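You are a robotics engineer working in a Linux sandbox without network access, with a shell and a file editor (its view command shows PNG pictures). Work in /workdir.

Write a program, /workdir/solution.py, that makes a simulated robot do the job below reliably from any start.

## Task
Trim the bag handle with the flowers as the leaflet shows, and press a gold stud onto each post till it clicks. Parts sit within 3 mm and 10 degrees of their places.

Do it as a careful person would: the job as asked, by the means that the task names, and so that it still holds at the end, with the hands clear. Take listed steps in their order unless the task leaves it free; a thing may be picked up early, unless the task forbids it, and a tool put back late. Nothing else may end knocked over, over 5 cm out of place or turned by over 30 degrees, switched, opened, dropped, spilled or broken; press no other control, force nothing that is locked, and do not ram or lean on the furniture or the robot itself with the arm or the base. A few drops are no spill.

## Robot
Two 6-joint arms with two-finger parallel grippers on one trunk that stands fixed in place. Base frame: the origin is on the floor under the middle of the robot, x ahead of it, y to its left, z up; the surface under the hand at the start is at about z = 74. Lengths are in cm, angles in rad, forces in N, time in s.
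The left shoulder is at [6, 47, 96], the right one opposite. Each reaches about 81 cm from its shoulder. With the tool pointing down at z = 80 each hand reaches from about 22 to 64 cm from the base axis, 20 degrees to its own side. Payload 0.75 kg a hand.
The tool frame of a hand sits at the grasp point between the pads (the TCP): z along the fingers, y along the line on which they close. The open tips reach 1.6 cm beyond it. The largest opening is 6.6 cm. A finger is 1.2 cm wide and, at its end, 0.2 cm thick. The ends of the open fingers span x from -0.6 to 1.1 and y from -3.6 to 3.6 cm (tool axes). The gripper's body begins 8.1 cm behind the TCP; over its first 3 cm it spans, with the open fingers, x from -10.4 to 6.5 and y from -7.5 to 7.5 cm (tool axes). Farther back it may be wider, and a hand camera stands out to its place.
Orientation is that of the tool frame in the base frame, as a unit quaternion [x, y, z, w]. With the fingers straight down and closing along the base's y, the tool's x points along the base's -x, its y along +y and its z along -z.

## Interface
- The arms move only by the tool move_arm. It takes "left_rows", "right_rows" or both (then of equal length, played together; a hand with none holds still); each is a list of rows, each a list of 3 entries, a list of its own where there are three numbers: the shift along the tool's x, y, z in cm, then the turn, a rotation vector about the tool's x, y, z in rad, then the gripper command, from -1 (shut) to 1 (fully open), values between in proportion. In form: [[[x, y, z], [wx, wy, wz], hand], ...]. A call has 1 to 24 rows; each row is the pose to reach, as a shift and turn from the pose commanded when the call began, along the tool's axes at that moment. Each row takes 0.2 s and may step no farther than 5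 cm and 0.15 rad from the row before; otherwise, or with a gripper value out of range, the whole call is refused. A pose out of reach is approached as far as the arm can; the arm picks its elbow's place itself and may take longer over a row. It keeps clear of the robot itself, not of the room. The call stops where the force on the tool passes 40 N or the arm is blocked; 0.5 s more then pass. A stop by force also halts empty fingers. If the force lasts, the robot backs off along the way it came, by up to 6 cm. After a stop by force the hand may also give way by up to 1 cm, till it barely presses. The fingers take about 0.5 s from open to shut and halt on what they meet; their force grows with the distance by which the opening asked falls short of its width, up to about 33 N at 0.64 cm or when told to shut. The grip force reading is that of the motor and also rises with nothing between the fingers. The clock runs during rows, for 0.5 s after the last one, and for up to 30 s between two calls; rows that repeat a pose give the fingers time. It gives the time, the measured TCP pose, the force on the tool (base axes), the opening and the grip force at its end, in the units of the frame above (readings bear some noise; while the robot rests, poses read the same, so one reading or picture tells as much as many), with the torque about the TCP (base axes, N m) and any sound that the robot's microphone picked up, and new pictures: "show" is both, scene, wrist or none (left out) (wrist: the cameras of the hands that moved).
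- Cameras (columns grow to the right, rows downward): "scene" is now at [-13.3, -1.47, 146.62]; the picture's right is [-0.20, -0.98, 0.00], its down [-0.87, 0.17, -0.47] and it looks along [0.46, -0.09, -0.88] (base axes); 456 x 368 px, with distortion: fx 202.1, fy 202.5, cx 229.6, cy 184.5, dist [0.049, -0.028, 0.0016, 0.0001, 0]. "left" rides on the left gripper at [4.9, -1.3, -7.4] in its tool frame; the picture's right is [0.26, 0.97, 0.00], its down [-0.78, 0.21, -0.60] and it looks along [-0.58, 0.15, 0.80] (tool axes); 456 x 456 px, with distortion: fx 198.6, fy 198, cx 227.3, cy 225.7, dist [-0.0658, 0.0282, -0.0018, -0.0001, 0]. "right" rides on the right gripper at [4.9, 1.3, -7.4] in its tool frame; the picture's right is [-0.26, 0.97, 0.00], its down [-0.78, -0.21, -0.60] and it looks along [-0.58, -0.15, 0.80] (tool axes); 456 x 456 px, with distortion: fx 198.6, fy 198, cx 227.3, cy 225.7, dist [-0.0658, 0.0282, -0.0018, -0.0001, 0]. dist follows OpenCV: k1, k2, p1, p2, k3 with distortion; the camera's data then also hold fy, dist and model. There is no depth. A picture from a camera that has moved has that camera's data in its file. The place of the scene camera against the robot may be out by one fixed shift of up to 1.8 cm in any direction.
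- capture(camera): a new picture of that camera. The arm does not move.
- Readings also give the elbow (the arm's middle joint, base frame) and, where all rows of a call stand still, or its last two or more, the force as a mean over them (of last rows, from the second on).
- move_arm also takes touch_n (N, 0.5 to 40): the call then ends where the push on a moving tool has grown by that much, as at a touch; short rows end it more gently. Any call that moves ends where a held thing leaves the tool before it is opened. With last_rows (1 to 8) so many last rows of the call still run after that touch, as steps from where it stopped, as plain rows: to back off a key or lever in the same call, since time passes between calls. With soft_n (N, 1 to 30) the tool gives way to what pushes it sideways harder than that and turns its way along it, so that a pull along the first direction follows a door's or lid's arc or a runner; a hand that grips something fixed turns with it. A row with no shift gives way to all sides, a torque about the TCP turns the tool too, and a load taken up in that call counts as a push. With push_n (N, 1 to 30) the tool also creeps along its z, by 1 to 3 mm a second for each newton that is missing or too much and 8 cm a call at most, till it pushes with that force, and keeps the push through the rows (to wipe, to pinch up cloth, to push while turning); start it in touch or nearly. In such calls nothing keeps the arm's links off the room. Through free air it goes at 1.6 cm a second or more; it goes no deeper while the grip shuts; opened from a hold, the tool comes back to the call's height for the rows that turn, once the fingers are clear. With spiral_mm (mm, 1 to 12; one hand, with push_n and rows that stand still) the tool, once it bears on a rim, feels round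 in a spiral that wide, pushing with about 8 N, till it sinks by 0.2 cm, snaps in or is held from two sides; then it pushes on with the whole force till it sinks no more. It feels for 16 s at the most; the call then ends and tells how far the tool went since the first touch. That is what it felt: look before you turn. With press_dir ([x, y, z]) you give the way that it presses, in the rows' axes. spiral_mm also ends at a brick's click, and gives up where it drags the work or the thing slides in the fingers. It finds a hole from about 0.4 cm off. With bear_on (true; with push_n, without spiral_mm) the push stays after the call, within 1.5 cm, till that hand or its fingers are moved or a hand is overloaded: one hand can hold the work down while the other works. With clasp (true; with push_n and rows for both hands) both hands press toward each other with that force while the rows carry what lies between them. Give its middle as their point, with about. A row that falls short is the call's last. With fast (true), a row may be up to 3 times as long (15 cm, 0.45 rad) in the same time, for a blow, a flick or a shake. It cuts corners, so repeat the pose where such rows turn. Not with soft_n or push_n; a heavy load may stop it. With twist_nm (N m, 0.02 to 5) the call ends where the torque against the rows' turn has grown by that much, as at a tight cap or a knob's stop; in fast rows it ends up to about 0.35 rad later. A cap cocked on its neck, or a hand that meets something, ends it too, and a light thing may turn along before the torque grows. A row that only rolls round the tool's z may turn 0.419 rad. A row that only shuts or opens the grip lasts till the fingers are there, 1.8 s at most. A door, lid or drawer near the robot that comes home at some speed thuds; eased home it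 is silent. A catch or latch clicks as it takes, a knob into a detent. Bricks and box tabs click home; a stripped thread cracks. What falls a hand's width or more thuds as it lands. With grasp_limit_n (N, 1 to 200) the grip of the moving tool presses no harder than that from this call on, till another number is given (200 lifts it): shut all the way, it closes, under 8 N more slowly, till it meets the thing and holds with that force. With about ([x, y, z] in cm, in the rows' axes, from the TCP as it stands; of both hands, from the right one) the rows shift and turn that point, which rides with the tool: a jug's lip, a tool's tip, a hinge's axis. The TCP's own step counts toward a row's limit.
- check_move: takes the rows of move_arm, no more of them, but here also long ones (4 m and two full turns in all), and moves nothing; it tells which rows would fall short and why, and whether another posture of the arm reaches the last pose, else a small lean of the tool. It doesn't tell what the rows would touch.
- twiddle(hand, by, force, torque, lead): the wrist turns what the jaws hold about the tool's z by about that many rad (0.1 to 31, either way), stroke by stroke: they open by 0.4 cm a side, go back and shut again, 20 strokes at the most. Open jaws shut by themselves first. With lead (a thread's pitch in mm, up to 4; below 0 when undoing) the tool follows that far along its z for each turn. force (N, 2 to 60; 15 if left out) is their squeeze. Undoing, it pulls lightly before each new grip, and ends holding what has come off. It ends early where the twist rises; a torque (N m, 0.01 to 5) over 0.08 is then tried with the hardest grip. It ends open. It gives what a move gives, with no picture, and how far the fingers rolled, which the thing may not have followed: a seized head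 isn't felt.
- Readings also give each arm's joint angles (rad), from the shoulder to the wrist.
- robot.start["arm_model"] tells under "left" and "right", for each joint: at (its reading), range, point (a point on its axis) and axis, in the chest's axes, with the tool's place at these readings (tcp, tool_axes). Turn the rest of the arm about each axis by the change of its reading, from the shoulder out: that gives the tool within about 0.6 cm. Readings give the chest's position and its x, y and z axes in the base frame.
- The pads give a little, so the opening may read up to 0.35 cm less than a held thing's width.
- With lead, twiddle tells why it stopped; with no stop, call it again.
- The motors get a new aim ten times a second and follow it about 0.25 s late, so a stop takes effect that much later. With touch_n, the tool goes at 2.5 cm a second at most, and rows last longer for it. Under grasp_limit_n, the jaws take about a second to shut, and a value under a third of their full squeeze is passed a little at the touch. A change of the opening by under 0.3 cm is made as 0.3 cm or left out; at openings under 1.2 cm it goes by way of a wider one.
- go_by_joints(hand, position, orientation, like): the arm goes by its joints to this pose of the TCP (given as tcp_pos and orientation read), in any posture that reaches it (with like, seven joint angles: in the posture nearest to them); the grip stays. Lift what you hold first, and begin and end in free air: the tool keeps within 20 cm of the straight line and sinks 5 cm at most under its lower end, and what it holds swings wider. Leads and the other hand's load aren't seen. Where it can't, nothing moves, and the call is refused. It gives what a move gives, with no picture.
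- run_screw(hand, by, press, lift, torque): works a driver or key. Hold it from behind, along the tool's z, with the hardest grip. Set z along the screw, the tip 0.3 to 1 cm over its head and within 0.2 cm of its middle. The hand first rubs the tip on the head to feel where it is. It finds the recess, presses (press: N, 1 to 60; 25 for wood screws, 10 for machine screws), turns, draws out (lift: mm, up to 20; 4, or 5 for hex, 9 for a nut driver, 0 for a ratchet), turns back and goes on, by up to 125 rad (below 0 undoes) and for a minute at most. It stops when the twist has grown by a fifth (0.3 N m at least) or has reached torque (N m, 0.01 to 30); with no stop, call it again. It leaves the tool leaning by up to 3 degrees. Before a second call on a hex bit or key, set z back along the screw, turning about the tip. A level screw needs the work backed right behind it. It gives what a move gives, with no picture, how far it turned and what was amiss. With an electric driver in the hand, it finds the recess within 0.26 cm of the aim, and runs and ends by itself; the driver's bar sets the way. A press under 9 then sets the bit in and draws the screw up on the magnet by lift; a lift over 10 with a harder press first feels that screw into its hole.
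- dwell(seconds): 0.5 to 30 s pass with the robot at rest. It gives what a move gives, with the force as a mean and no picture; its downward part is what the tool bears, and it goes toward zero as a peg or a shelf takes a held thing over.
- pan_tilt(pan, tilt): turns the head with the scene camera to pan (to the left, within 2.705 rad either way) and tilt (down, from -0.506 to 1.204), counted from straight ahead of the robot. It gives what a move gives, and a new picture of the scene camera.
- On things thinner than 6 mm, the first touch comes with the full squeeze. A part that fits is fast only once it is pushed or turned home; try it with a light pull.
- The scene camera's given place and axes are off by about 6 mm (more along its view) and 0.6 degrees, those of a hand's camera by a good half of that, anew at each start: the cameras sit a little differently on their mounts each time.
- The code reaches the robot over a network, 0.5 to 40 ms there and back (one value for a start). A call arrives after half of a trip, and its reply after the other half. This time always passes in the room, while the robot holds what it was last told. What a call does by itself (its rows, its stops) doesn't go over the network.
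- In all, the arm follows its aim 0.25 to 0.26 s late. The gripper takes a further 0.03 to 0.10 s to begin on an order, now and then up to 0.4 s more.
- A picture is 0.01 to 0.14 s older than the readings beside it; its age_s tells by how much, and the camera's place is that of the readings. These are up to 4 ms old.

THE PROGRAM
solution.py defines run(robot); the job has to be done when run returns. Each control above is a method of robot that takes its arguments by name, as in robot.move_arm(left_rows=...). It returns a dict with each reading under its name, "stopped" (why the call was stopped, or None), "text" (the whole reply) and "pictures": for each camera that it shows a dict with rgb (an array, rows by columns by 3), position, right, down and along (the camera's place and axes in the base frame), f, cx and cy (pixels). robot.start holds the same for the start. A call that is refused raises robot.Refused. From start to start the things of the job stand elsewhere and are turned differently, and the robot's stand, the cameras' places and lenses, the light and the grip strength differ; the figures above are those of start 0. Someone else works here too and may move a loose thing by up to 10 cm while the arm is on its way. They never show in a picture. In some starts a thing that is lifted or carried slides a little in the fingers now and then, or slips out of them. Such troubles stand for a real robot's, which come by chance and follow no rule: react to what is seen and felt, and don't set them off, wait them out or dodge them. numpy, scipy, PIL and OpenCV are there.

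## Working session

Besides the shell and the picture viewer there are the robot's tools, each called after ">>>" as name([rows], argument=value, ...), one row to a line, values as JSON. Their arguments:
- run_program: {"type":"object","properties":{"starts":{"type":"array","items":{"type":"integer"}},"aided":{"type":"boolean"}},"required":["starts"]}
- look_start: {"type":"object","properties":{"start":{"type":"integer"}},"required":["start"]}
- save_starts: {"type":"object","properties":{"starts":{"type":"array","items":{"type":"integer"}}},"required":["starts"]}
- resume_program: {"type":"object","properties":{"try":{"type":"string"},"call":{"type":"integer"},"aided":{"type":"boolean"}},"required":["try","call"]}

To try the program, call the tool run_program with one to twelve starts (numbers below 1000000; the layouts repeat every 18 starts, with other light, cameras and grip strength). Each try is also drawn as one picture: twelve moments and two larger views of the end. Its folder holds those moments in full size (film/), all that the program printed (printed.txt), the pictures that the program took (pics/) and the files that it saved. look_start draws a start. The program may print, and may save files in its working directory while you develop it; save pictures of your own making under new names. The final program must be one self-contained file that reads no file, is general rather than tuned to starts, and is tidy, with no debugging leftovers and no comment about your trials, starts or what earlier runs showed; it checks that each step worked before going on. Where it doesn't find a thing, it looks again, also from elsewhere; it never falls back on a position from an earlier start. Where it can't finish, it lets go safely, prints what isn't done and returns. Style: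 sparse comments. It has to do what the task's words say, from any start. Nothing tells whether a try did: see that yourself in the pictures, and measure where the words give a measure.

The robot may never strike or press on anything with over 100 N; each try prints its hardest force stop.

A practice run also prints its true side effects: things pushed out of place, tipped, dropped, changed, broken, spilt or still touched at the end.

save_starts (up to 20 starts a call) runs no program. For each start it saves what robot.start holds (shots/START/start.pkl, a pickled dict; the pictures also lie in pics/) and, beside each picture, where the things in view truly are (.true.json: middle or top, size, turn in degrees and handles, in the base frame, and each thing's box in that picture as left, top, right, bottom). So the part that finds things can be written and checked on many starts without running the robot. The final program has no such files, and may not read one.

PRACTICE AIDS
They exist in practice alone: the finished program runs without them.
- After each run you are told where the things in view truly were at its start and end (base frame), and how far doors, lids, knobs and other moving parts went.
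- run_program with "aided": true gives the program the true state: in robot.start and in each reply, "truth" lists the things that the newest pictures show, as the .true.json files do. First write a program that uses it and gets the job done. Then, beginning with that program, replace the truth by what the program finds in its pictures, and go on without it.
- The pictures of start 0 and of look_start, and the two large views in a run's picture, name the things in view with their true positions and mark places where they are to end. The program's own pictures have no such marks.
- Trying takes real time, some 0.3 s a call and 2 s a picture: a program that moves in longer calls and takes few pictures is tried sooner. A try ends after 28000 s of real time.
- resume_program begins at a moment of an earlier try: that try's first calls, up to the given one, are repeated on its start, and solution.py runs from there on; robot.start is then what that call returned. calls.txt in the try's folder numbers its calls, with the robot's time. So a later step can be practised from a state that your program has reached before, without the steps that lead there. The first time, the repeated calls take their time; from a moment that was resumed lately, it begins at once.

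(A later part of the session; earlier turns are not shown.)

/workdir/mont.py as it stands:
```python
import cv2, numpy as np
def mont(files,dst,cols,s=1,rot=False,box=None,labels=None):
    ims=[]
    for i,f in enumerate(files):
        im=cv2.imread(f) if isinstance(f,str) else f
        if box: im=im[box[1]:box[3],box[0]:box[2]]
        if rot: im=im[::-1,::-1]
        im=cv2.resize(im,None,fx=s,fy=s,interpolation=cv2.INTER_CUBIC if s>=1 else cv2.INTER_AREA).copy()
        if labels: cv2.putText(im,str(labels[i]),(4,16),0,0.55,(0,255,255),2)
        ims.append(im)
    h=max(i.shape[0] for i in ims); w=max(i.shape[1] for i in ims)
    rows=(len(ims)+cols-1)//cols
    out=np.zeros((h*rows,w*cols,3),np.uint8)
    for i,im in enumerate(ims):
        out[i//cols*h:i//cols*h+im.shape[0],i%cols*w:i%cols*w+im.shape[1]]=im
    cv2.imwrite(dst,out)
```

View /workdir/runs/003_start8/film.png

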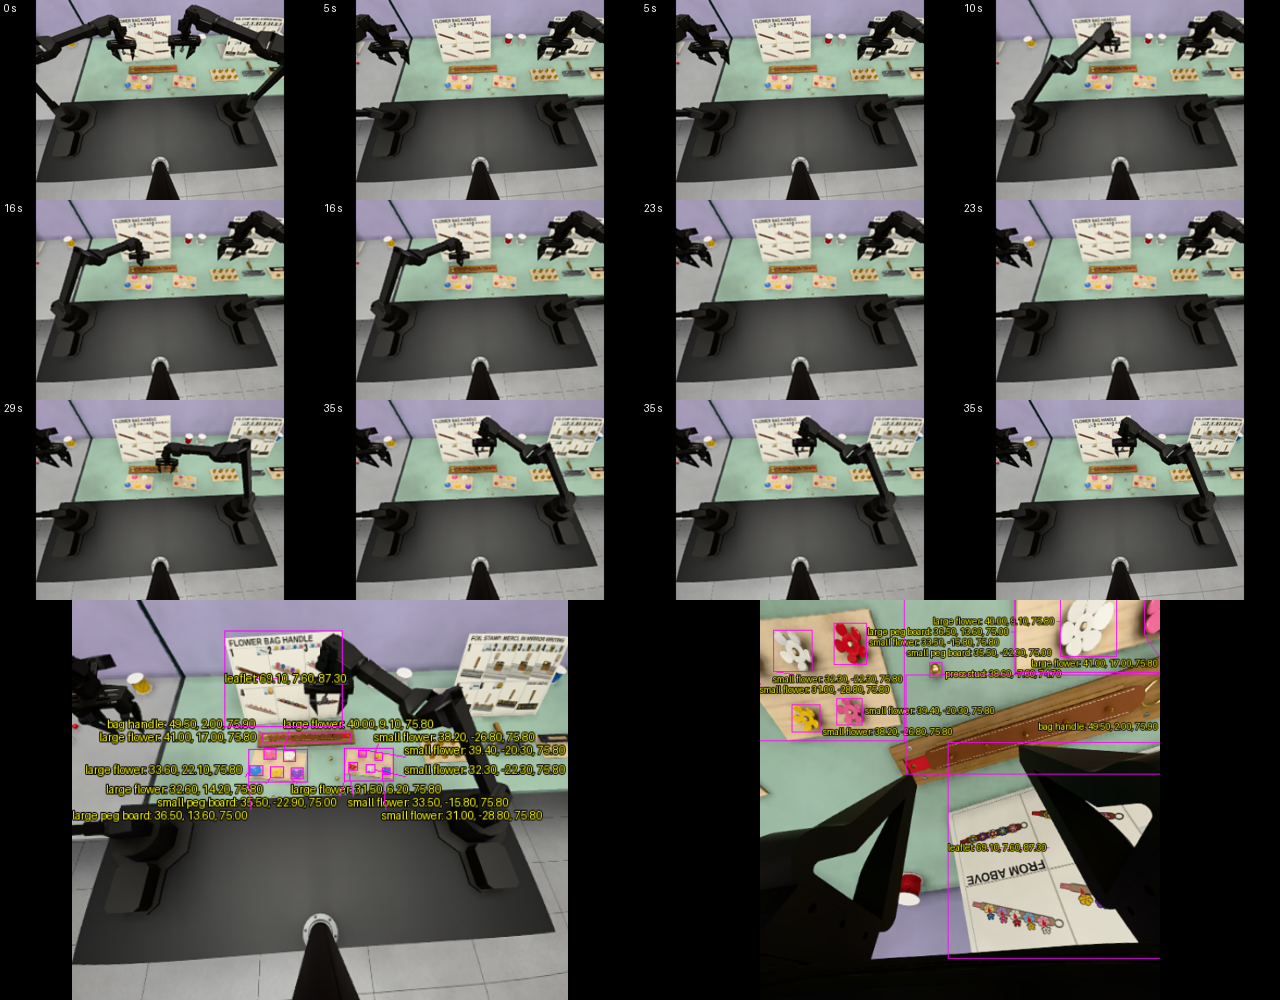

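```bash
cd /workdir; python3 -c "
from mont import *
d='runs/003_start8/pics/'
mont([d+f for f in ['004_left.png','005_left.png','009_left.png','010_left.png']],'v/a.png',2,1.8,rot=True)
mont([d+f for f in ['011_left.png','014_left.png','020_right.png','022_right.png','024_right.png','027_right.png']],'v/b.png',3,1.4,rot=True)
"
```

```text
(no output)
```

View /workdir/v/a.png

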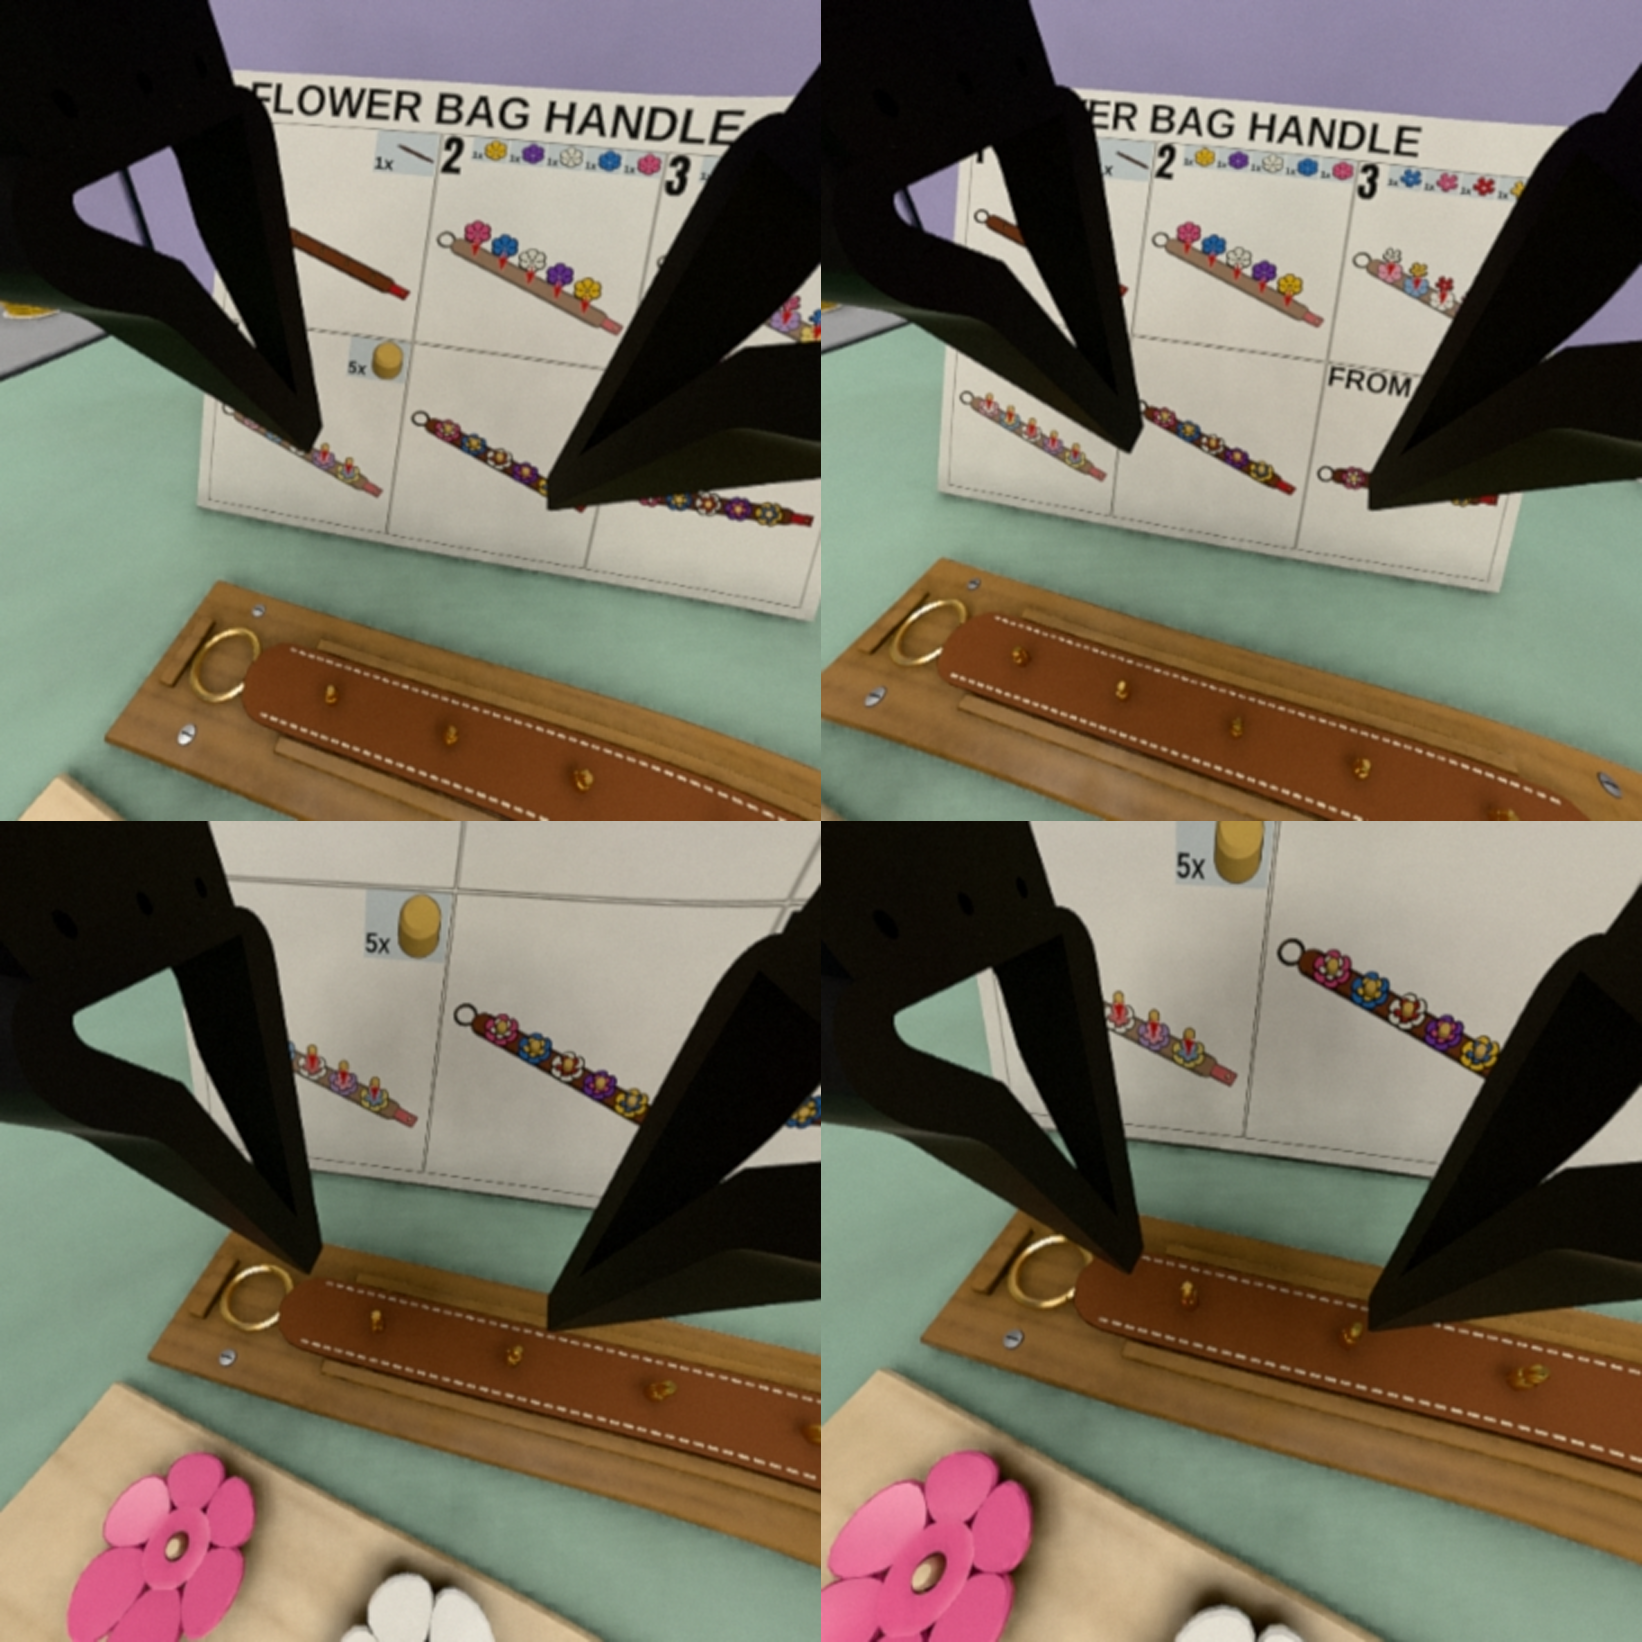

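View /workdir/v/b.png

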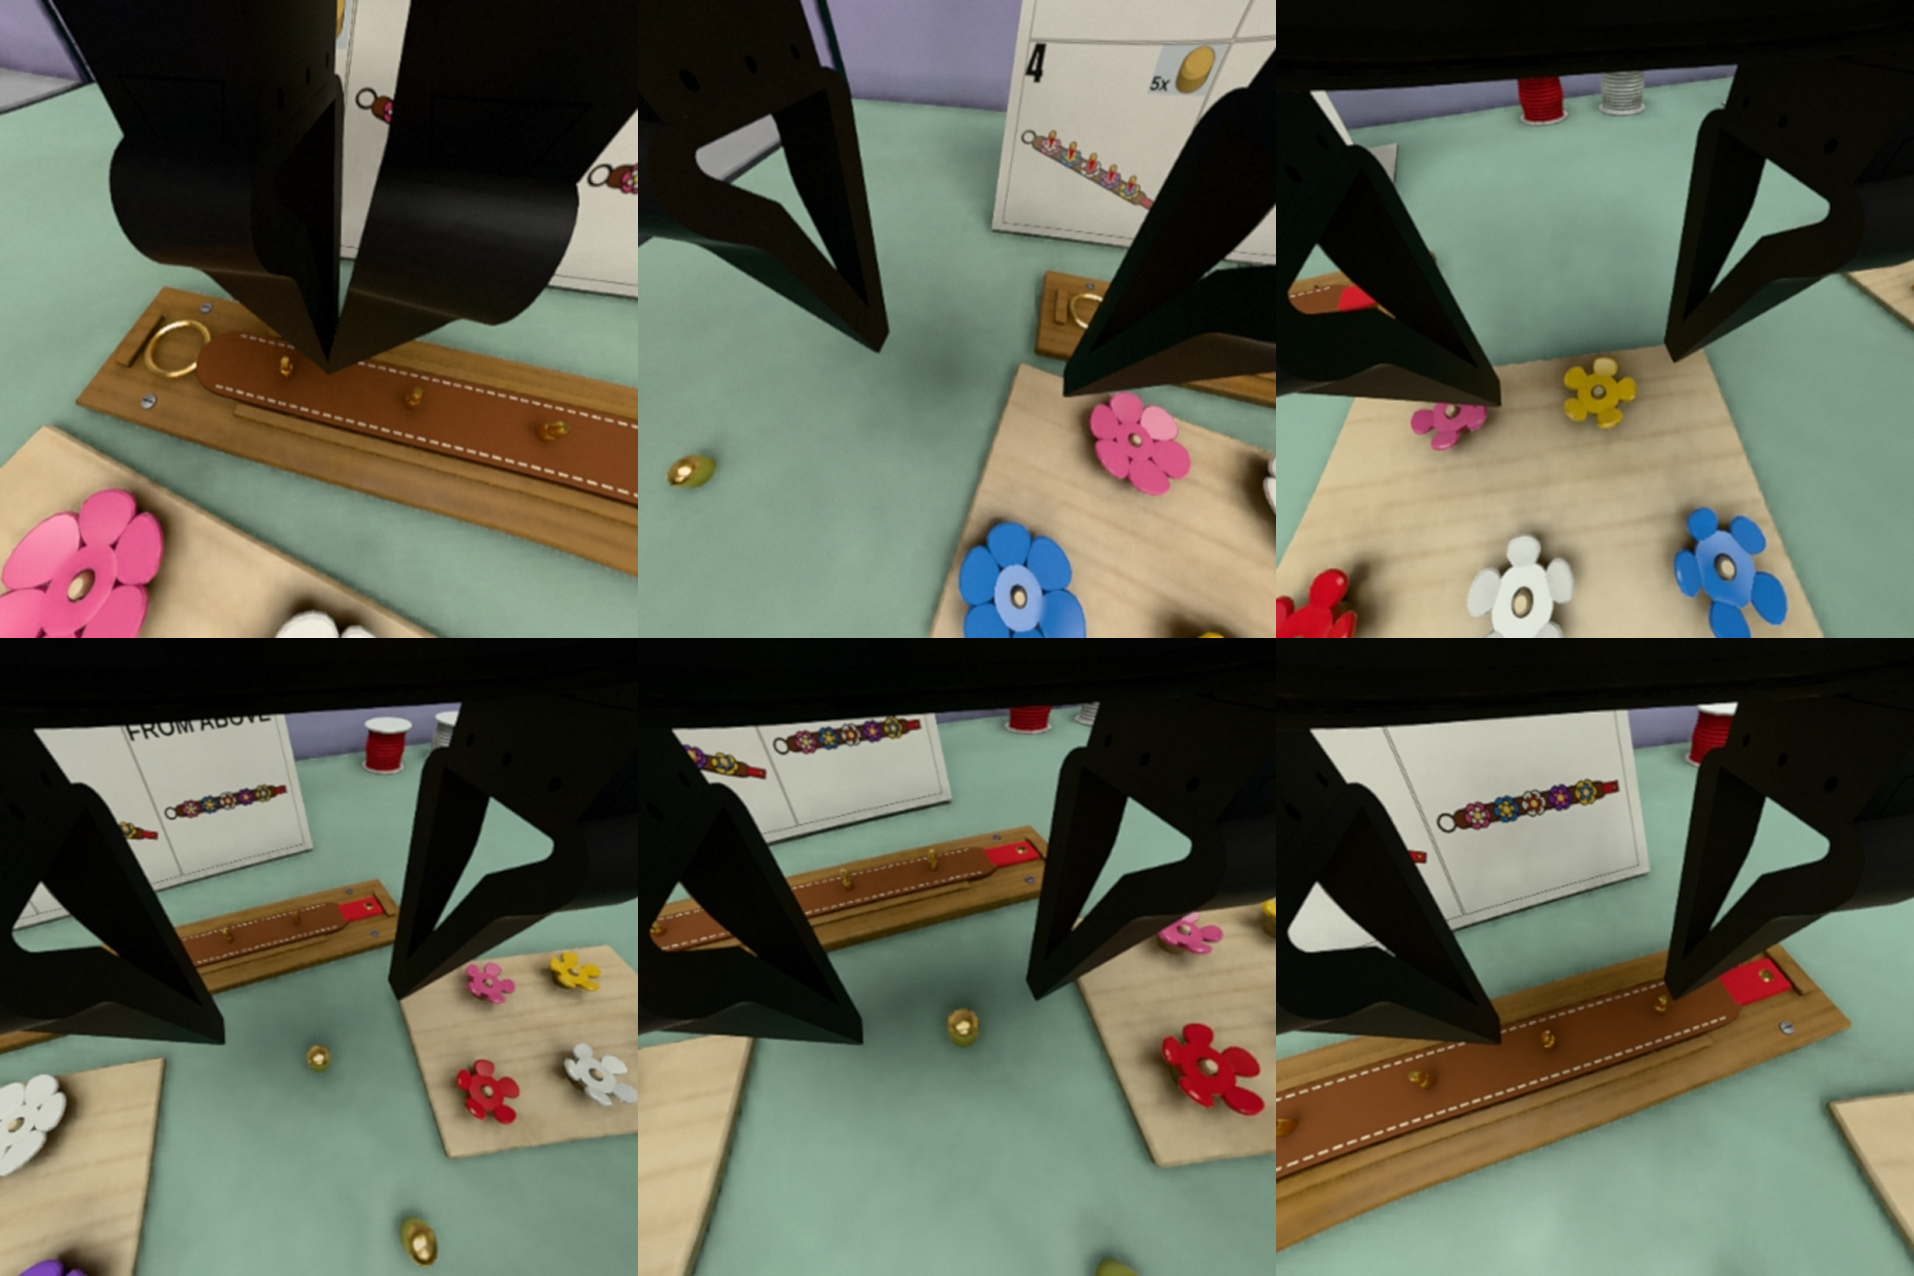

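```bash
cd /workdir; cat > kin.py <<'E'
import numpy as np
from scipy.spatial.transform import Rotation as Rot
J=[0,1,3,4,5,6]
def rot(v): return Rot.from_rotvec(v).as_matrix()
def rvec(R): return Rot.from_matrix(R).as_rotvec()
class Kin:
    def __init__(s,start,side):
        m=start['arm_model'][side]; c=np.array([0,0,96.])
        s.at=np.array(m['at'])[J]; s.pt=np.array(m['point'])[J]+c
        s.ax=np.array(m['axis'])[J]; s.ax/=np.linalg.norm(s.ax,axis=1)[:,None]
        s.rng=np.array(m['range'])[J]
        s.p0=np.array(m['tcp'])+c; s.R0=Rot.from_matrix(np.array(m['tool_axes']).T).as_matrix()
    def fk(s,q,jac=False):
        R=np.eye(3); t=np.zeros(3); P=[];A=[]
        for i in range(6):
            P.append(R@s.pt[i]+t); A.append(R@s.ax[i])
            Ri=rot(s.ax[i]*(q[i]-s.at[i])); t=t+R@(s.pt[i]-Ri@s.pt[i]); R=R@Ri
        p=R@s.p0+t; Rt=R@s.R0
        if jac:
            A=np.array(A);P=np.array(P)
            return p,Rt,np.vstack([np.cross(A,p-P).T,A.T])
        return p,Rt
    def ik(s,p,R,q):
        q=np.array(q,float)
        for _ in range(50):
            a,B,Jm=s.fk(q,True); e=np.r_[p-a,20*rvec(R@B.T)]
            if np.linalg.norm(e)<1e-4: break
            Jm=Jm*np.r_[1,1,1,20,20,20][:,None]
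            d=np.linalg.solve(Jm.T@Jm+1e-2*np.eye(6),Jm.T@e); q+=d*min(1,0.3/np.abs(d).max())
        return q,np.linalg.norm(e)
E
python3 -c "
from kin import *
import pickle
np.set_printoptions(precision=3,suppress=True,linewidth=160)
st=pickle.load(open('shots/8/start.pkl','rb'))
L=pickle.load(open('runs/003_start8/log.pkl','rb'))
for side in ['left','right']:
    k=Kin(st,side)
    print(k.pt); print(k.ax); print(np.linalg.norm(np.diff(k.pt,axis=0),axis=1), np.linalg.norm(k.p0-k.pt[4]))
    for r in L[2:15:2] if side=='left' else L[15::2]:
        q=np.array(r[side+'_joint angles'])[J]; p,R=k.fk(q)
        print(q,p-r[side+'_tcp_pos'],np.degrees(rvec(R@Rot.from_quat(r[side+'_orientation']).as_matrix().T)))
"
```

```text
[[  6.    47.    91.2 ]
 [  6.    47.    96.  ]
 [ 16.65  37.04 122.88]
 [ 31.07  23.55 119.69]
 [ 38.28  16.81 118.09]
 [ 38.16  16.92 107.62]]
[[ 0.     0.    -1.   ]
 [ 0.683  0.73   0.   ]
 [ 0.683  0.73   0.   ]
 [-0.721  0.674  0.16 ]
 [ 0.683  0.73  -0.   ]
 [ 0.012 -0.011  1.   ]]
[ 4.8   30.58  20.002  9.999 10.471] 19.972428495303216
[0.901 0.77  0.646 0.    1.73  0.897] [-0.022 -0.013 -0.062] [-0.033  0.111 -0.074]
[ 0.845  1.075  0.311 -0.258  1.524  0.829] [0.007 0.026 0.004] [-0.032  0.064  0.033]
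[ 0.693  0.874  0.826 -0.003  1.457  0.702] [-0.038 -0.036  0.024] [ 0.009  0.062 -0.038]
[0.691 0.941 0.932 0.    1.262 0.695] [0.061 0.024 0.01 ] [-0.013  0.007  0.039]
[0.693 0.916 0.906 0.    1.353 0.695] [-0.068  0.011 -0.028] [ 0.077  0.165 -0.075]
[0.548 0.478 1.854 0.003 0.801 0.55 ] [-0.036  0.019 -0.017] [-0.02  -0.058  0.043]
[-0.016 -0.394  2.054  0.01   1.492 -0.012] [ 0.034  0.019 -0.024] [-0.005 -0.03   0.088]
[[  6.   -47.    91.2 ]
 [  6.   -47.    96.  ]
 [ 13.85 -37.17 123.88]
 [ 26.34 -21.54 123.93]
 [ 32.58 -13.73 123.95]
 [ 32.48 -13.86 113.48]]
[[ 0.     0.     1.   ]
 [-0.781  0.624  0.   ]
 [-0.781  0.624  0.   ]
 [ 0.624  0.781  0.003]
 [-0.781  0.624 -0.   ]
 [-0.01  -0.012 -1.   ]]
[ 4.8   30.587 20.007  9.997 10.471] 19.972468550482184
[0.555 0.183 1.883 0.007 1.075 0.552] [-0.006  0.003  0.036] [-0.023 -0.113  0.048]
[0.562 0.321 1.95  0.007 0.887 0.559] [-0.044 -0.023  0.017] [-0.008  0.003 -0.017]
[0.88  0.775 1.311 0.002 1.047 0.881] [-0.03  -0.026 -0.046] [-0.015  0.067 -0.047]
[0.757 1.138 0.401 0.003 1.604 0.763] [ 0.028 -0.051  0.021] [-0.044  0.023 -0.04 ]
[0.805 0.911 0.548 0.002 1.712 0.806] [-0.003  0.015 -0.02 ] [-0.104 -0.051  0.029]
```

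```bash
cd /workdir; cat > base.py <<'E'
import numpy as np, pickle
from scipy.spatial.transform import Rotation as Rot
np.set_printoptions(precision=3,suppress=True,linewidth=160)
E
sed -n '3,$p' kin.py >> base.py; cat >> base.py <<'E'

DOWN=np.diag([-1.,1,-1])
LOG=[]
def pose(yaw,tilt):
    return rot([0,0,yaw])@rot([0,-tilt,0])@DOWN
class Arm:
    def __init__(s,robot,side):
        s.robot,s.side=robot,side; s.k=Kin(robot.start,side); s.r=robot.start
        s.p,s.R=s.k.p0.copy(),s.k.R0.copy(); s.q=s.k.at.copy(); s.g=1.
    def qm(s): return np.array(s.r[s.side+'_joint angles'])[J]
    def path(s,poses,g=None,tag='',**kw):
        g=s.g if g is None else g
        rows=[[list(s.R.T@(p-s.p)),list(rvec(s.R.T@R)),g] for p,R in poses]
        s.r=s.robot.move_arm(**{s.side+'_rows':rows},**kw)
        s.p,s.R=poses[-1]; s.g=g; s.q,e=s.k.ik(s.p,s.R,s.qm())
        LOG.append(dict(side=s.side,q=s.q,p=s.p,R=s.R,r=s.r,tag=tag))
        if 'reach' in s.r['text'] or s.r['stopped']: print('!!',s.r['stopped'],[l for l in s.r['text'].split('\n') if 'reach' in l])
        return s.r
    def move(s,p=None,R=None,g=None,step=3.,hold=0,**kw):
        p=s.p if p is None else np.array(p,float); R=s.R if R is None else R
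        w=rvec(s.R.T@R); n=int(max(1,np.ceil(np.linalg.norm(p-s.p)/step),np.ceil(np.linalg.norm(w)/.13)))
        return s.path([(s.p+(p-s.p)*k/n,s.R@rot(w*k/n)) for k in list(range(1,n+1))+[n]*hold],g,**kw)
    def jq(s,qs,**kw):
        return s.path([s.k.fk(q) for q in qs],**kw)
    def goto(s,p,R,tag=''):
        s.r=s.robot.go_by_joints(hand=s.side,position=list(map(float,p)),orientation=list(Rot.from_matrix(R).as_quat()))
        s.p,s.R=np.array(p,float),R; s.q,e=s.k.ik(s.p,s.R,s.qm())
        LOG.append(dict(side=s.side,q=s.q,p=s.p,R=s.R,r=s.r,tag=tag))
E
cat base.py > solution.py; cat >> solution.py <<'E'
def run(robot):
    L,R=Arm(robot,'left'),Arm(robot,'right')
    R.move([30,-38,104],DOWN)
    def sweep(A,tag):
        q0=A.q.copy()
        for a in [0.04,0.05,0.04,0.03,0.02,0.01,0,-0.01,-0.02,-0.03,-0.035,-0.035,-0.03,-0.02,-0.01,0,0.005,0.01,0.015,0.02]:
            A.jq([q0+a*np.array([.6,1,1,1,1,1])],tag=tag)
        A.r=robot.dwell(seconds=5); LOG.append(dict(side=A.side,q=A.q,r=A.r,tag='dwell'))
    L.move([45,12,88],pose(-.7,0.0)); sweep(L,'a')
    L.goto([53,5,88],pose(-.7,0.45),'goto'); sweep(L,'b')
    L.move([30,38,104],DOWN)
    R.goto([45,-12,88],pose(.7,0.0),'goto'); sweep(R,'c')
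    pickle.dump((robot.start,LOG),open('log.pkl','wb'))
E
```

```text
(no output)
```

>>> run_program(starts=[11,4])

```text
start 11: the program crashed; ended at 26 s after 25 calls; force stops 0; side effects: none; picture: runs/004_start11/film.png
truly, at the start (base frame, cm): large flower middle [51.5, 34.2, 75.8], turned -44.0 degrees; large flower middle [43.8, 38.9, 75.8], turned -95.0 degrees; large flower middle [50.8, 26.2, 75.8], turned -27.0 degrees; large flower middle [42.5, 22.9, 75.8], turned -61.0 degrees; large flower middle [43.2, 30.9, 75.8], turned -78.0 degrees; small flower middle [41.8, -8.2, 75.8], turned -46.0 degrees; small flower middle [49.2, -8.0, 75.8], turned 5.0 degrees; small flower middle [38.8, -2.3, 75.8], turned -63.0 degrees; small flower middle [46.2, -2.2, 75.8], turned -12.0 degrees; small flower middle [44.9, -14.0, 75.8], turned -29.0 degrees; press stud middle [37.4, -21.6, 74.7], turned -51.0 degrees; press stud middle [41.2, 9.5, 74.7], turned 94.0 degrees; press stud middle [36.5, 11.5, 74.7], turned 151.0 degrees; small peg board middle [44.7, -6.6, 75.0], turned -63.0 degrees; large peg board middle [47.2, 30.6, 75.0], turned -95.0 degrees; bag handle middle [59.5, 12.0, 75.9], turned -90.0 degrees
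truly, at the end (base frame, cm): large flower middle [51.5, 34.2, 75.8], turned -44.0 degrees; large flower middle [43.8, 38.9, 75.8], turned -95.0 degrees; large flower middle [50.8, 26.2, 75.8], turned -27.0 degrees; large flower middle [42.5, 22.9, 75.8], turned -61.0 degrees; large flower middle [43.2, 30.9, 75.8], turned -78.0 degrees; small flower middle [41.8, -8.2, 75.8], turned -46.0 degrees; small flower middle [49.2, -8.0, 75.8], turned 5.0 degrees; small flower middle [38.8, -2.3, 75.8], turned -63.0 degrees; small flower middle [46.2, -2.2, 75.8], turned -12.0 degrees; small flower middle [44.9, -14.0, 75.8], turned -29.0 degrees; press stud middle [37.4, -21.6, 74.7], turned -51.0 degrees; press stud middle [41.2, 9.5, 74.7], turned 94.0 degrees; press stud middle [36.5, 11.5, 74.7], turned 151.0 degrees; bag handle middle [59.5, 12.0, 75.9], turned -90.0 degrees; small peg board middle [44.7, -6.6, 75.0], turned -63.0 degrees; leaflet middle [78.2, 9.5, 87.3], turned -98.0 degrees
Traceback (most recent call last):
  File "solution.py", line 69, in run
    L.goto([53,5,88],pose(-.7,0.45),'goto'); sweep(L,'b')
                                             ~~~~~^^^^^^^
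  File "solution.py", line 66, in sweep
    A.jq([q0+a*np.array([.6,1,1,1,1,1])],tag=tag)
    ~~~~^^^^^^^^^^^^^^^^^^^^^^^^^^^^^^^^^^^^^^^^^
  File "solution.py", line 55, in jq
    return s.path([s.k.fk(q) for q in qs],**kw)
           ~~~~~~^^^^^^^^^^^^^^^^^^^^^^^^^^^^^^
  File "solution.py", line 45, in path
    s.r=s.robot.move_arm(**{s.side+'_rows':rows},**kw)
        ~~~~~~~~~~~~~~~~^^^^^^^^^^^^^^^^^^^^^^^^^^^^^^
Refused: row 1 steps farther than a row can; nothing moved

start 4: the program crashed; ended at 25 s after 25 calls; force stops 0; side effects: none; picture: runs/004_start4/film.png
truly, at the start (base frame, cm): large flower middle [46.3, 17.2, 75.8], turned -40.0 degrees; large flower middle [38.4, 21.4, 75.8], turned -91.0 degrees; large flower middle [46.1, 9.2, 75.8], turned -23.0 degrees; large flower middle [38.1, 5.4, 75.8], turned -57.0 degrees; large flower middle [38.2, 13.4, 75.8], turned -74.0 degrees; small flower middle [41.4, -30.8, 75.8], turned -59.0 degrees; small flower middle [48.6, -32.3, 75.8], turned -8.0 degrees; small flower middle [39.7, -24.4, 75.8], turned -76.0 degrees; small flower middle [47.0, -25.9, 75.8], turned -25.0 degrees; small flower middle [43.0, -37.2, 75.8], turned -42.0 degrees; press stud middle [45.0, -16.4, 74.7], turned 78.0 degrees; press stud middle [66.8, 8.6, 74.7], turned 178.0 degrees; press stud middle [56.1, 15.9, 74.7], turned -34.0 degrees; press stud middle [34.4, -14.6, 74.7], turned -158.0 degrees; press stud middle [32.1, -27.0, 74.7], turned 38.0 degrees; large peg board middle [42.2, 13.3, 75.0], turned -91.0 degrees
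truly, at the end (base frame, cm): large flower middle [46.3, 17.2, 75.8], turned -40.0 degrees; large flower middle [38.4, 21.4, 75.8], turned -91.0 degrees; large flower middle [46.1, 9.2, 75.8], turned -23.0 degrees; large flower middle [38.1, 5.4, 75.8], turned -57.0 degrees; large flower middle [38.2, 13.4, 75.8], turned -74.0 degrees; small flower middle [41.4, -30.8, 75.8], turned -59.0 degrees; small flower middle [48.6, -32.3, 75.8], turned -8.0 degrees; small flower middle [39.7, -24.4, 75.8], turned -76.0 degrees; small flower middle [47.0, -25.9, 75.8], turned -25.0 degrees; small flower middle [43.0, -37.2, 75.8], turned -42.0 degrees; press stud middle [45.0, -16.4, 74.7], turned 78.0 degrees; press stud middle [66.8, 8.6, 74.7], turned 178.0 degrees; press stud middle [56.1, 15.9, 74.7], turned -34.0 degrees; press stud middle [34.4, -14.6, 74.7], turned -158.0 degrees; press stud middle [32.1, -27.0, 74.7], turned 38.0 degrees; large peg board middle [42.2, 13.3, 75.0], turned -91.0 degrees
Traceback (most recent call last):
  File "solution.py", line 69, in run
    L.goto([53,5,88],pose(-.7,0.45),'goto'); sweep(L,'b')
                                             ~~~~~^^^^^^^
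  File "solution.py", line 66, in sweep
    A.jq([q0+a*np.array([.6,1,1,1,1,1])],tag=tag)
    ~~~~^^^^^^^^^^^^^^^^^^^^^^^^^^^^^^^^^^^^^^^^^
  File "solution.py", line 55, in jq
    return s.path([s.k.fk(q) for q in qs],**kw)
           ~~~~~~^^^^^^^^^^^^^^^^^^^^^^^^^^^^^^
  File "solution.py", line 45, in path
    s.r=s.robot.move_arm(**{s.side+'_rows':rows},**kw)
        ~~~~~~~~~~~~~~~~^^^^^^^^^^^^^^^^^^^^^^^^^^^^^^
Refused: row 1 steps farther than a row can; nothing moved
```

```bash
cd /workdir; ls runs; python3 -c "
from base import *
import glob
st,L=pickle.load(open(glob.glob('runs/*start11/log.pkl')[0],'rb'))
for e in L:
    s=e['side']; q=np.array(e['r'][s+'_joint angles'])[J]
    print(s[0],e['tag'],(e['q'][1]*1000).round(),((q-e['q'])*1000).round(),e['r'][s+'_wrist_force'],e['r']['time'])
"
```

```text
002_start8
003_start8
004_start11
004_start4Traceback (most recent call last):
  File "<string>", line 4, in <module>
    st,L=pickle.load(open(glob.glob('runs/*start11/log.pkl')[0],'rb'))
                          ~~~~~~~~~~~~~~~~~~~~~~~~~~~~~~~~~~^^^
IndexError: list index out of range
```

```bash
cd /workdir; sed -i 's/for a in \[0.04,0.05/for a in [0.02,0.04,0.05/' solution.py
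```

```text
(no output)
```

>>> run_program(starts=[11,4], aided=true)

```text
start 11: the program ran to its end; ended at 75 s after 71 calls; force stops 0; side effects: none; picture: runs/005_start11/film.png
truly, at the start (base frame, cm): large flower middle [51.5, 34.2, 75.8], turned -44.0 degrees; large flower middle [43.8, 38.9, 75.8], turned -95.0 degrees; large flower middle [50.8, 26.2, 75.8], turned -27.0 degrees; large flower middle [42.5, 22.9, 75.8], turned -61.0 degrees; large flower middle [43.2, 30.9, 75.8], turned -78.0 degrees; small flower middle [41.8, -8.2, 75.8], turned -46.0 degrees; small flower middle [49.2, -8.0, 75.8], turned 5.0 degrees; small flower middle [38.8, -2.3, 75.8], turned -63.0 degrees; small flower middle [46.2, -2.2, 75.8], turned -12.0 degrees; small flower middle [44.9, -14.0, 75.8], turned -29.0 degrees; press stud middle [37.4, -21.6, 74.7], turned -51.0 degrees; press stud middle [41.2, 9.5, 74.7], turned 94.0 degrees; press stud middle [36.5, 11.5, 74.7], turned 151.0 degrees; small peg board middle [44.7, -6.6, 75.0], turned -63.0 degrees; large peg board middle [47.2, 30.6, 75.0], turned -95.0 degrees; bag handle middle [59.5, 12.0, 75.9], turned -90.0 degrees
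truly, at the end (base frame, cm): large flower middle [51.5, 34.2, 75.8], turned -44.0 degrees; large flower middle [43.8, 38.9, 75.8], turned -95.0 degrees; large flower middle [50.8, 26.2, 75.8], turned -27.0 degrees; large flower middle [42.5, 22.9, 75.8], turned -61.0 degrees; large flower middle [43.2, 30.9, 75.8], turned -78.0 degrees; small flower middle [41.8, -8.2, 75.8], turned -46.0 degrees; small flower middle [49.2, -8.0, 75.8], turned 5.0 degrees; small flower middle [38.8, -2.3, 75.8], turned -63.0 degrees; small flower middle [46.2, -2.2, 75.8], turned -12.0 degrees; small flower middle [44.9, -14.0, 75.8], turned -29.0 degrees; press stud middle [37.4, -21.6, 74.7], turned -51.0 degrees; press stud middle [41.2, 9.5, 74.7], turned 94.0 degrees; press stud middle [36.5, 11.5, 74.7], turned 151.0 degrees; small peg board middle [44.7, -6.6, 75.0], turned -63.0 degrees; letter c stamp middle [47.4, -38.7, 76.0], turned -90.0 degrees; letter e stamp middle [53.6, -38.7, 76.0], turned -90.0 degrees

start 4: the program ran to its end; ended at 74 s after 71 calls; force stops 0; side effects: none; picture: runs/005_start4/film.png
truly, at the start (base frame, cm): large flower middle [46.3, 17.2, 75.8], turned -40.0 degrees; large flower middle [38.4, 21.4, 75.8], turned -91.0 degrees; large flower middle [46.1, 9.2, 75.8], turned -23.0 degrees; large flower middle [38.1, 5.4, 75.8], turned -57.0 degrees; large flower middle [38.2, 13.4, 75.8], turned -74.0 degrees; small flower middle [41.4, -30.8, 75.8], turned -59.0 degrees; small flower middle [48.6, -32.3, 75.8], turned -8.0 degrees; small flower middle [39.7, -24.4, 75.8], turned -76.0 degrees; small flower middle [47.0, -25.9, 75.8], turned -25.0 degrees; small flower middle [43.0, -37.2, 75.8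], turned -42.0 degrees; press stud middle [45.0, -16.4, 74.7], turned 78.0 degrees; press stud middle [66.8, 8.6, 74.7], turned 178.0 degrees; press stud middle [56.1, 15.9, 74.7], turned -34.0 degrees; press stud middle [34.4, -14.6, 74.7], turned -158.0 degrees; press stud middle [32.1, -27.0, 74.7], turned 38.0 degrees; large peg board middle [42.2, 13.3, 75.0], turned -91.0 degrees
truly, at the end (base frame, cm): large flower middle [46.3, 17.2, 75.8], turned -40.0 degrees; large flower middle [38.4, 21.4, 75.8], turned -91.0 degrees; large flower middle [46.1, 9.2, 75.8], turned -23.0 degrees; large flower middle [38.1, 5.4, 75.8], turned -57.0 degrees; large flower middle [38.2, 13.4, 75.8], turned -74.0 degrees; small flower middle [41.4, -30.8, 75.8], turned -59.0 degrees; small flower middle [48.6, -32.3, 75.8], turned -8.0 degrees; small flower middle [39.7, -24.4, 75.8], turned -76.0 degrees; small flower middle [47.0, -25.9, 75.8], turned -25.0 degrees; small flower middle [43.0, -37.2, 75.8], turned -42.0 degrees; press stud middle [45.0, -16.4, 74.7], turned 78.0 degrees; press stud middle [66.8, 8.6, 74.7], turned 178.0 degrees; press stud middle [56.1, 15.9, 74.7], turned -34.0 degrees; press stud middle [34.4, -14.6, 74.7], turned -158.0 degrees; bag handle middle [59.5, -8.0, 75.9], turned -90.0 degrees; small peg board middle [44.5, -29.9, 75.0], turned -76.0 degrees
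```

```bash
cd /workdir; ls runs; python3 -c "
from base import *
import glob
st,L=pickle.load(open(glob.glob('runs/*start11/log.pkl')[0],'rb'))
st,M=pickle.load(open(glob.glob('runs/*start4/log.pkl')[0],'rb'))
for e,f in zip(L,M):
    s=e['side']; q=np.array(e['r'][s+'_joint angles'])[J]; q2=np.array(f['r'][s+'_joint angles'])[J]
    print(s[0],e['tag'],int(e['q'][1]*1000),((q-e['q'])*1000).round().astype(int),((q2-f['q'])*1000).round().astype(int))
"
```

```text
002_start8
003_start8
004_start11
004_start4
005_start11
005_start4
r  -335 [-13   1   0  10  -6 -11] [ 2  8 -8  2  0  7]
l  676 [ 2 -2 -4 -2 13  4] [ 0 -9 12  2  6  2]
l a 696 [  2  -5 -13  -6   3   0] [-1 -7 -1  3 -2 -4]
l a 716 [ 1 -6 -9 -3 -1  2] [ -3  -6 -11   0  -5  -3]
l a 726 [ -2  -5 -14  -3   1   3] [ -2  -3 -12  -3  -1  -6]
l a 716 [ 4  7 -2  2  8  4] [ 2  7 -2  7  4  2]
l a 706 [ 1 17 -1  5  9 -2] [ 3 17  5  5  7  2]
l a 696 [ 4 27  4 -3  5  1] [ 2 25 -1  8  8  0]
l a 686 [ 3 30 -5  0 11  6] [ 3 28  2  2 10  1]
l a 676 [ 4 31 -6 -2 11  4] [ 0 26  5  7  7  4]
l a 666 [ 3 25  1  3  2  0] [ 1 27 -3  7  9  0]
l a 656 [ 4 35 -7  1 10  8] [ 2 28  2  6 10 -2]
l a 646 [ 4 33 -7  0 13  4] [ 4 26  7  2  6  8]
l a 641 [  2  34 -11   2  13   4] [ 4 24  7  4  4 -1]
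l a 641 [  2  33 -11   2  11   4] [ 4 24  5  4  4 -1]
l a 646 [ -1  26 -16  -3   6  -1] [ 1 19  0  2  3  1]
l a 656 [ -3  16 -10  -1   0  -1] [-2  9 -5 -1 -6 -8]
l a 666 [ -2   6 -17  -2   0  -7] [-2 -1 -6  3 -3 -5]
l a 676 [  0  -2 -13  -3  -1   0] [-3 -9 -6  0 -5 -3]
l a 681 [ -1  -4 -11  -5   2  -3] [-3 -7 -7 -2 -3 -6]
l a 686 [  0  -4 -10  -5   1   3] [ 0 -7 -3 -3 -3  1]
l a 691 [  0  -3 -10  -5   1  -2] [-3 -3 -8  1  1 -4]
l a 696 [-1 -8 -5 -8 -6  5] [ -1  -5 -10  -3   0  -6]
l dwell 696 [ 1 -7  1 -6 -6  5] [-1 -5 -6 -3  1 -6]
l goto 775 [ 3  7 16  0  8  3] [ 3  5 21  0  3  3]
l b 795 [ -2   3  15  -4 -10  -4] [-1  4  5 -6 -3 -1]
l b 815 [ -2   7  13  -5 -11   0] [-2  5  6 -2 -8 -2]
l b 825 [-5  8  4  0 -7 -1] [-5  4  8 -3 -7 -1]
l b 815 [ 1 19 14  5 -1  2] [ 1 14 18  5 -4 -2]
l b 805 [ 2 29  7  3  8  0] [ 0 24 10  3  8  0]
l b 795 [ 3 39 15 -1  4  8] [ 1 34  6  4  5 -3]
l b 785 [ 4 48  8  2 10  4] [ 4 42 13  0  7  6]
l b 775 [ 1 44 16  7 -1 -4] [ 1 42 12  9  4 -2]
l b 765 [ 3 41 15 -1  4  5] [ 2 43  8  6 13 -4]
l b 755 [ 1 46  3  6 10 -5] [-1 39 13  4  3 -1]
l b 745 [ 0 44 11  5 10  2] [ 1 39 18  4  5 -2]
l b 740 [ 3 42  7  2  8  2] [ 4 42 16  0  4  7]
l b 740 [ 3 40  7  2  3  0] [ 3 42 14  0  4  7]
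l b 745 [ 0 35  4 -3 -1 -5] [ 0 35  9 -5  3  2]
l b 755 [-5 23  1 -5  2  1] [-3 25  6  1  2 -8]
l b 765 [-5 13 10  3 -5 -8] [-4 15  3 -4 -3 -2]
l b 775 [-3  3  9  0 -6 -4] [-3  7  7 -4 -6  2]
l b 780 [-4  5  9 -3 -4 -5] [-2 11  4 -3  1 -3]
l b 785 [-2  2 11 -5 -9  2] [-3 11 -1  0  3 -7]
l b 790 [-1  6  8 -6 -4  2] [-3  8  6 -3 -4  2]
l b 795 [-4  4 10 -1 -9 -3] [-4 10  1 -4  0 -3]
l dwell 795 [-4  6 12  1 -9 -3] [-2 10  3 -4  2 -3]
l  -336 [ 6 15  2  0 -3  7] [ 8 17  2  2 -7  5]
r goto 676 [ 0  6 15  2  7  7] [ 0  6 19  2  6  2]
r c 696 [ 1  4  6 -4 -6 -4] [-3  2  4 -1 -7 -9]
r c 716 [-1  7  0 -2 -3 -3] [ 1 10 -5 -3  1 -1]
r c 726 [ 0  2  6 -5 -8 -1] [-2  7  0 -5 -6  1]
r c 716 [ 2 14 10  2  6  1] [ 2 17 10  4 -1  2]
r c 706 [ 3 24 15  1 -5  0] [ 3 27 15  3  5  0]
r c 696 [ 2 34 15  1  5  7] [ 1 35 16  3  1  0]
r c 686 [ 3 42  9 -1  8  1] [ 5 37 19  0  1  4]
r c 676 [ 2 36 12  0  0  6] [ 4 38 19  0  4  2]
r c 666 [ 1 41 10  3  5  3] [ 1 36 20  7  2 -2]
r c 656 [ 5 37 16 -1  5  5] [ 2 35 18  3  0  1]
r c 646 [ 4 36 17 -1  4  2] [ 1 36 21  6  1 -1]
r c 641 [ 2 38 12  4  8  4] [ 2 40 15  4  6  4]
r c 641 [ 2 38 12  4  8  4] [ 2 38 15  2  6  4]
r c 646 [-1 33  7 -3  1  1] [-1 33  9  0 -1 -1]
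r c 656 [-3 23  6 -3 -4 -1] [ -3  23   7   1  -7 -11]
r c 666 [-2 13  4  0 -5 -7] [-4 13  8  1 -5 -7]
r c 676 [-3  5  5  0 -6 -5] [  0   3   8  -5 -12  -1]
r c 681 [-3  7  3 -2 -3 -6] [-3  7  5  0 -8 -3]
r c 686 [-2  3  4 -3 -6 -1] [-2  5  5  0 -6 -6]
r c 691 [-2  5  0 -5 -6 -6] [ 0  9  2 -5 -2  1]
r c 696 [-3  6  6 -3 -2 -2] [-3  4  4 -3 -6 -4]
r dwell 696 [-1 11  4 -3  1 -2] [-3  6  8 -3 -6 -4]
```

```bash
cd /workdir; cat base.py > solution.py; cat >> solution.py <<'E'
def run(robot):
    L,R=Arm(robot,'left'),Arm(robot,'right')
    L.move([30,38,104],DOWN)
    R.goto([45,-12,90],pose(.7,0.0))
    W=dict(show='wrist')
    R.move([54,-6,84],pose(.3,0.4),**W)
    R.move([57.5,-6,83],pose(.3,0.4),**W)
    R.move([58,-6,86],pose(.3,0.2),**W)
    R.move([58,-8,92],pose(.3,0.6),**W)
    for y,yaw,t in [(-9,.5,.3),(-3.5,.8,.5),(-3.5,.2,.7),(2,.8,.7),(-12,1.4,.5),(-12,0,0),(-18,0.9,0.2)]:
        R.move([50,y,83],pose(yaw,t)); R.move([50,y,80.5],**W); R.move([50,y,84])
    for p,yaw,t in [((42,-27,79.5),0,0),((40,-22,79.5),0.5,0.3),((34,-16,80),0.3,0.8),((39,-7,79),0.7,0.8),((26.5,-12,78.5),0,1.0),((29,-9,78.5),0.8,0.5)]:
        R.move(np.array(p)+[0,0,5],pose(yaw,t)); R.move(p,**W); R.move(np.array(p)+[0,0,6])
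    R.move([30,-38,100],DOWN)
    L.goto([40,20,90],pose(-.7,0.0))
    for p,yaw,t in [((45,18,79.5),0,0),((38,23,79.5),0,0),((35,22,80),-.3,0.8),((32,6,80),-.5,0.9),((50,18,80),-.5,0.5),((50,13,80),-1.2,0.2),((50,20,80),0,0),((50,7.5,80.5),-.7,0.7),((48,7.5,80.5),-.7,0.3)]:
        L.move(np.array(p)+[0,0,5],pose(yaw,t)); L.move(p,**W); L.move(np.array(p)+[0,0,6])
    L.move([48,7.5,81],pose(-.7,.3),**W)
    q0=L.q.copy()
    for i in range(1,16):
        L.jq([q0+i*0.002*np.array([1,0,1,1,1,1])],tag='fine',**W)
    for i in range(4):
        L.r=robot.dwell(seconds=2); L.r['pictures']=robot.capture(camera='left')['pictures']; LOG.append(dict(side='left',q=L.q,r=L.r,tag='dwell'))
    q0=L.q.copy()
    for i in range(1,12):
        L.jq([q0+i*0.002*np.array([0,0,0,0,-1,0])],tag='one',**W)
    pickle.dump((robot.start,LOG),open('log.pkl','wb'))
E
```

```text
(no output)
```

>>> run_program(starts=[8], aided=true)

```text
start 8: the program ran to its end; ended at 121 s after 109 calls; force stops 1, the hardest at 40 N; side effects: none; picture: runs/006_start8/film.png
truly, at the start (base frame, cm): large flower middle [41.0, 17.0, 75.8], turned -47.0 degrees; large flower middle [33.6, 22.1, 75.8], turned -98.0 degrees; large flower middle [40.0, 9.1, 75.8], turned -30.0 degrees; large flower middle [31.5, 6.2, 75.8], turned -64.0 degrees; large flower middle [32.6, 14.2, 75.8], turned -81.0 degrees; small flower middle [32.3, -22.3, 75.8], turned -84.0 degrees; small flower middle [38.2, -26.8, 75.8], turned -33.0 degrees; small flower middle [33.5, -15.8, 75.8], turned -101.0 degrees; small flower middle [39.4, -20.3, 75.8], turned -50.0 degrees; small flower middle [31.0, -28.8, 75.8], turned -67.0 degrees; press stud middle [25.1, -12.3, 74.7], turned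 109.0 degrees; press stud middle [33.8, 39.2, 74.7], turned 19.0 degrees; press stud middle [38.6, -7.6, 74.7], turned -106.0 degrees; press stud middle [29.1, -9.4, 74.7], turned -6.0 degrees; large peg board middle [36.5, 13.6, 75.0], turned -98.0 degrees; bag handle middle [49.5, 2.0, 75.9], turned -90.0 degrees
truly, at the end (base frame, cm): large flower middle [41.0, 17.0, 75.8], turned -47.0 degrees; large flower middle [33.6, 22.1, 75.8], turned -98.0 degrees; large flower middle [40.0, 9.1, 75.8], turned -30.0 degrees; large flower middle [31.5, 6.2, 75.8], turned -64.0 degrees; large flower middle [32.6, 14.2, 75.8], turned -81.0 degrees; small flower middle [32.9, -22.0, 75.8], turned -68.0 degrees; small flower middle [38.8, -26.4, 75.8], turned -33.0 degrees; small flower middle [34.0, -15.5, 75.8], turned -101.0 degrees; small flower middle [39.9, -18.3, 75.3], turned 21.0 degrees; small flower middle [31.7, -28.5, 75.8], turned -67.0 degrees; press stud middle [38.6, -7.6, 74.7], turned -106.0 degrees; press stud middle [29.1, -9.4, 74.7], turned -6.0 degrees; bag handle middle [49.4, 1.9, 75.9], turned -90.0 degrees; large peg board middle [36.5, 13.6, 75.0], turned -98.0 degrees; leaflet middle [69.1, 7.6, 87.3], turned -86.0 degrees; letter c stamp middle [37.4, -48.7, 76.0], turned -90.0 degrees
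!! None ['right hand out of reach, approached as far as the arm can: row 2 (row 2: joint 2 at its end (1 is at the shoulder); short by 1.6 cm and 0.105 rad)']
!! stopped in row 2 (right hand): the force on the tool passed its limit at 40 N (the readings are from after the stop); the commanded pose is now the measured one []
!! None ["right hand out of reach, approached as far as the arm can: row 5 (row 5: the arm would meet the robot's body; short by 0.6 cm and 0.035 rad)"]
!! None ["right hand out of reach, approached as far as the arm can: row 1 (row 1: the arm would meet the robot's body; short by 1.9 cm and 0.0 rad)"]
!! None ["right hand out of reach, approached as far as the arm can: row 1 (row 1: the arm would meet the robot's body; short by 0.7 cm and 0.0 rad)"]
```

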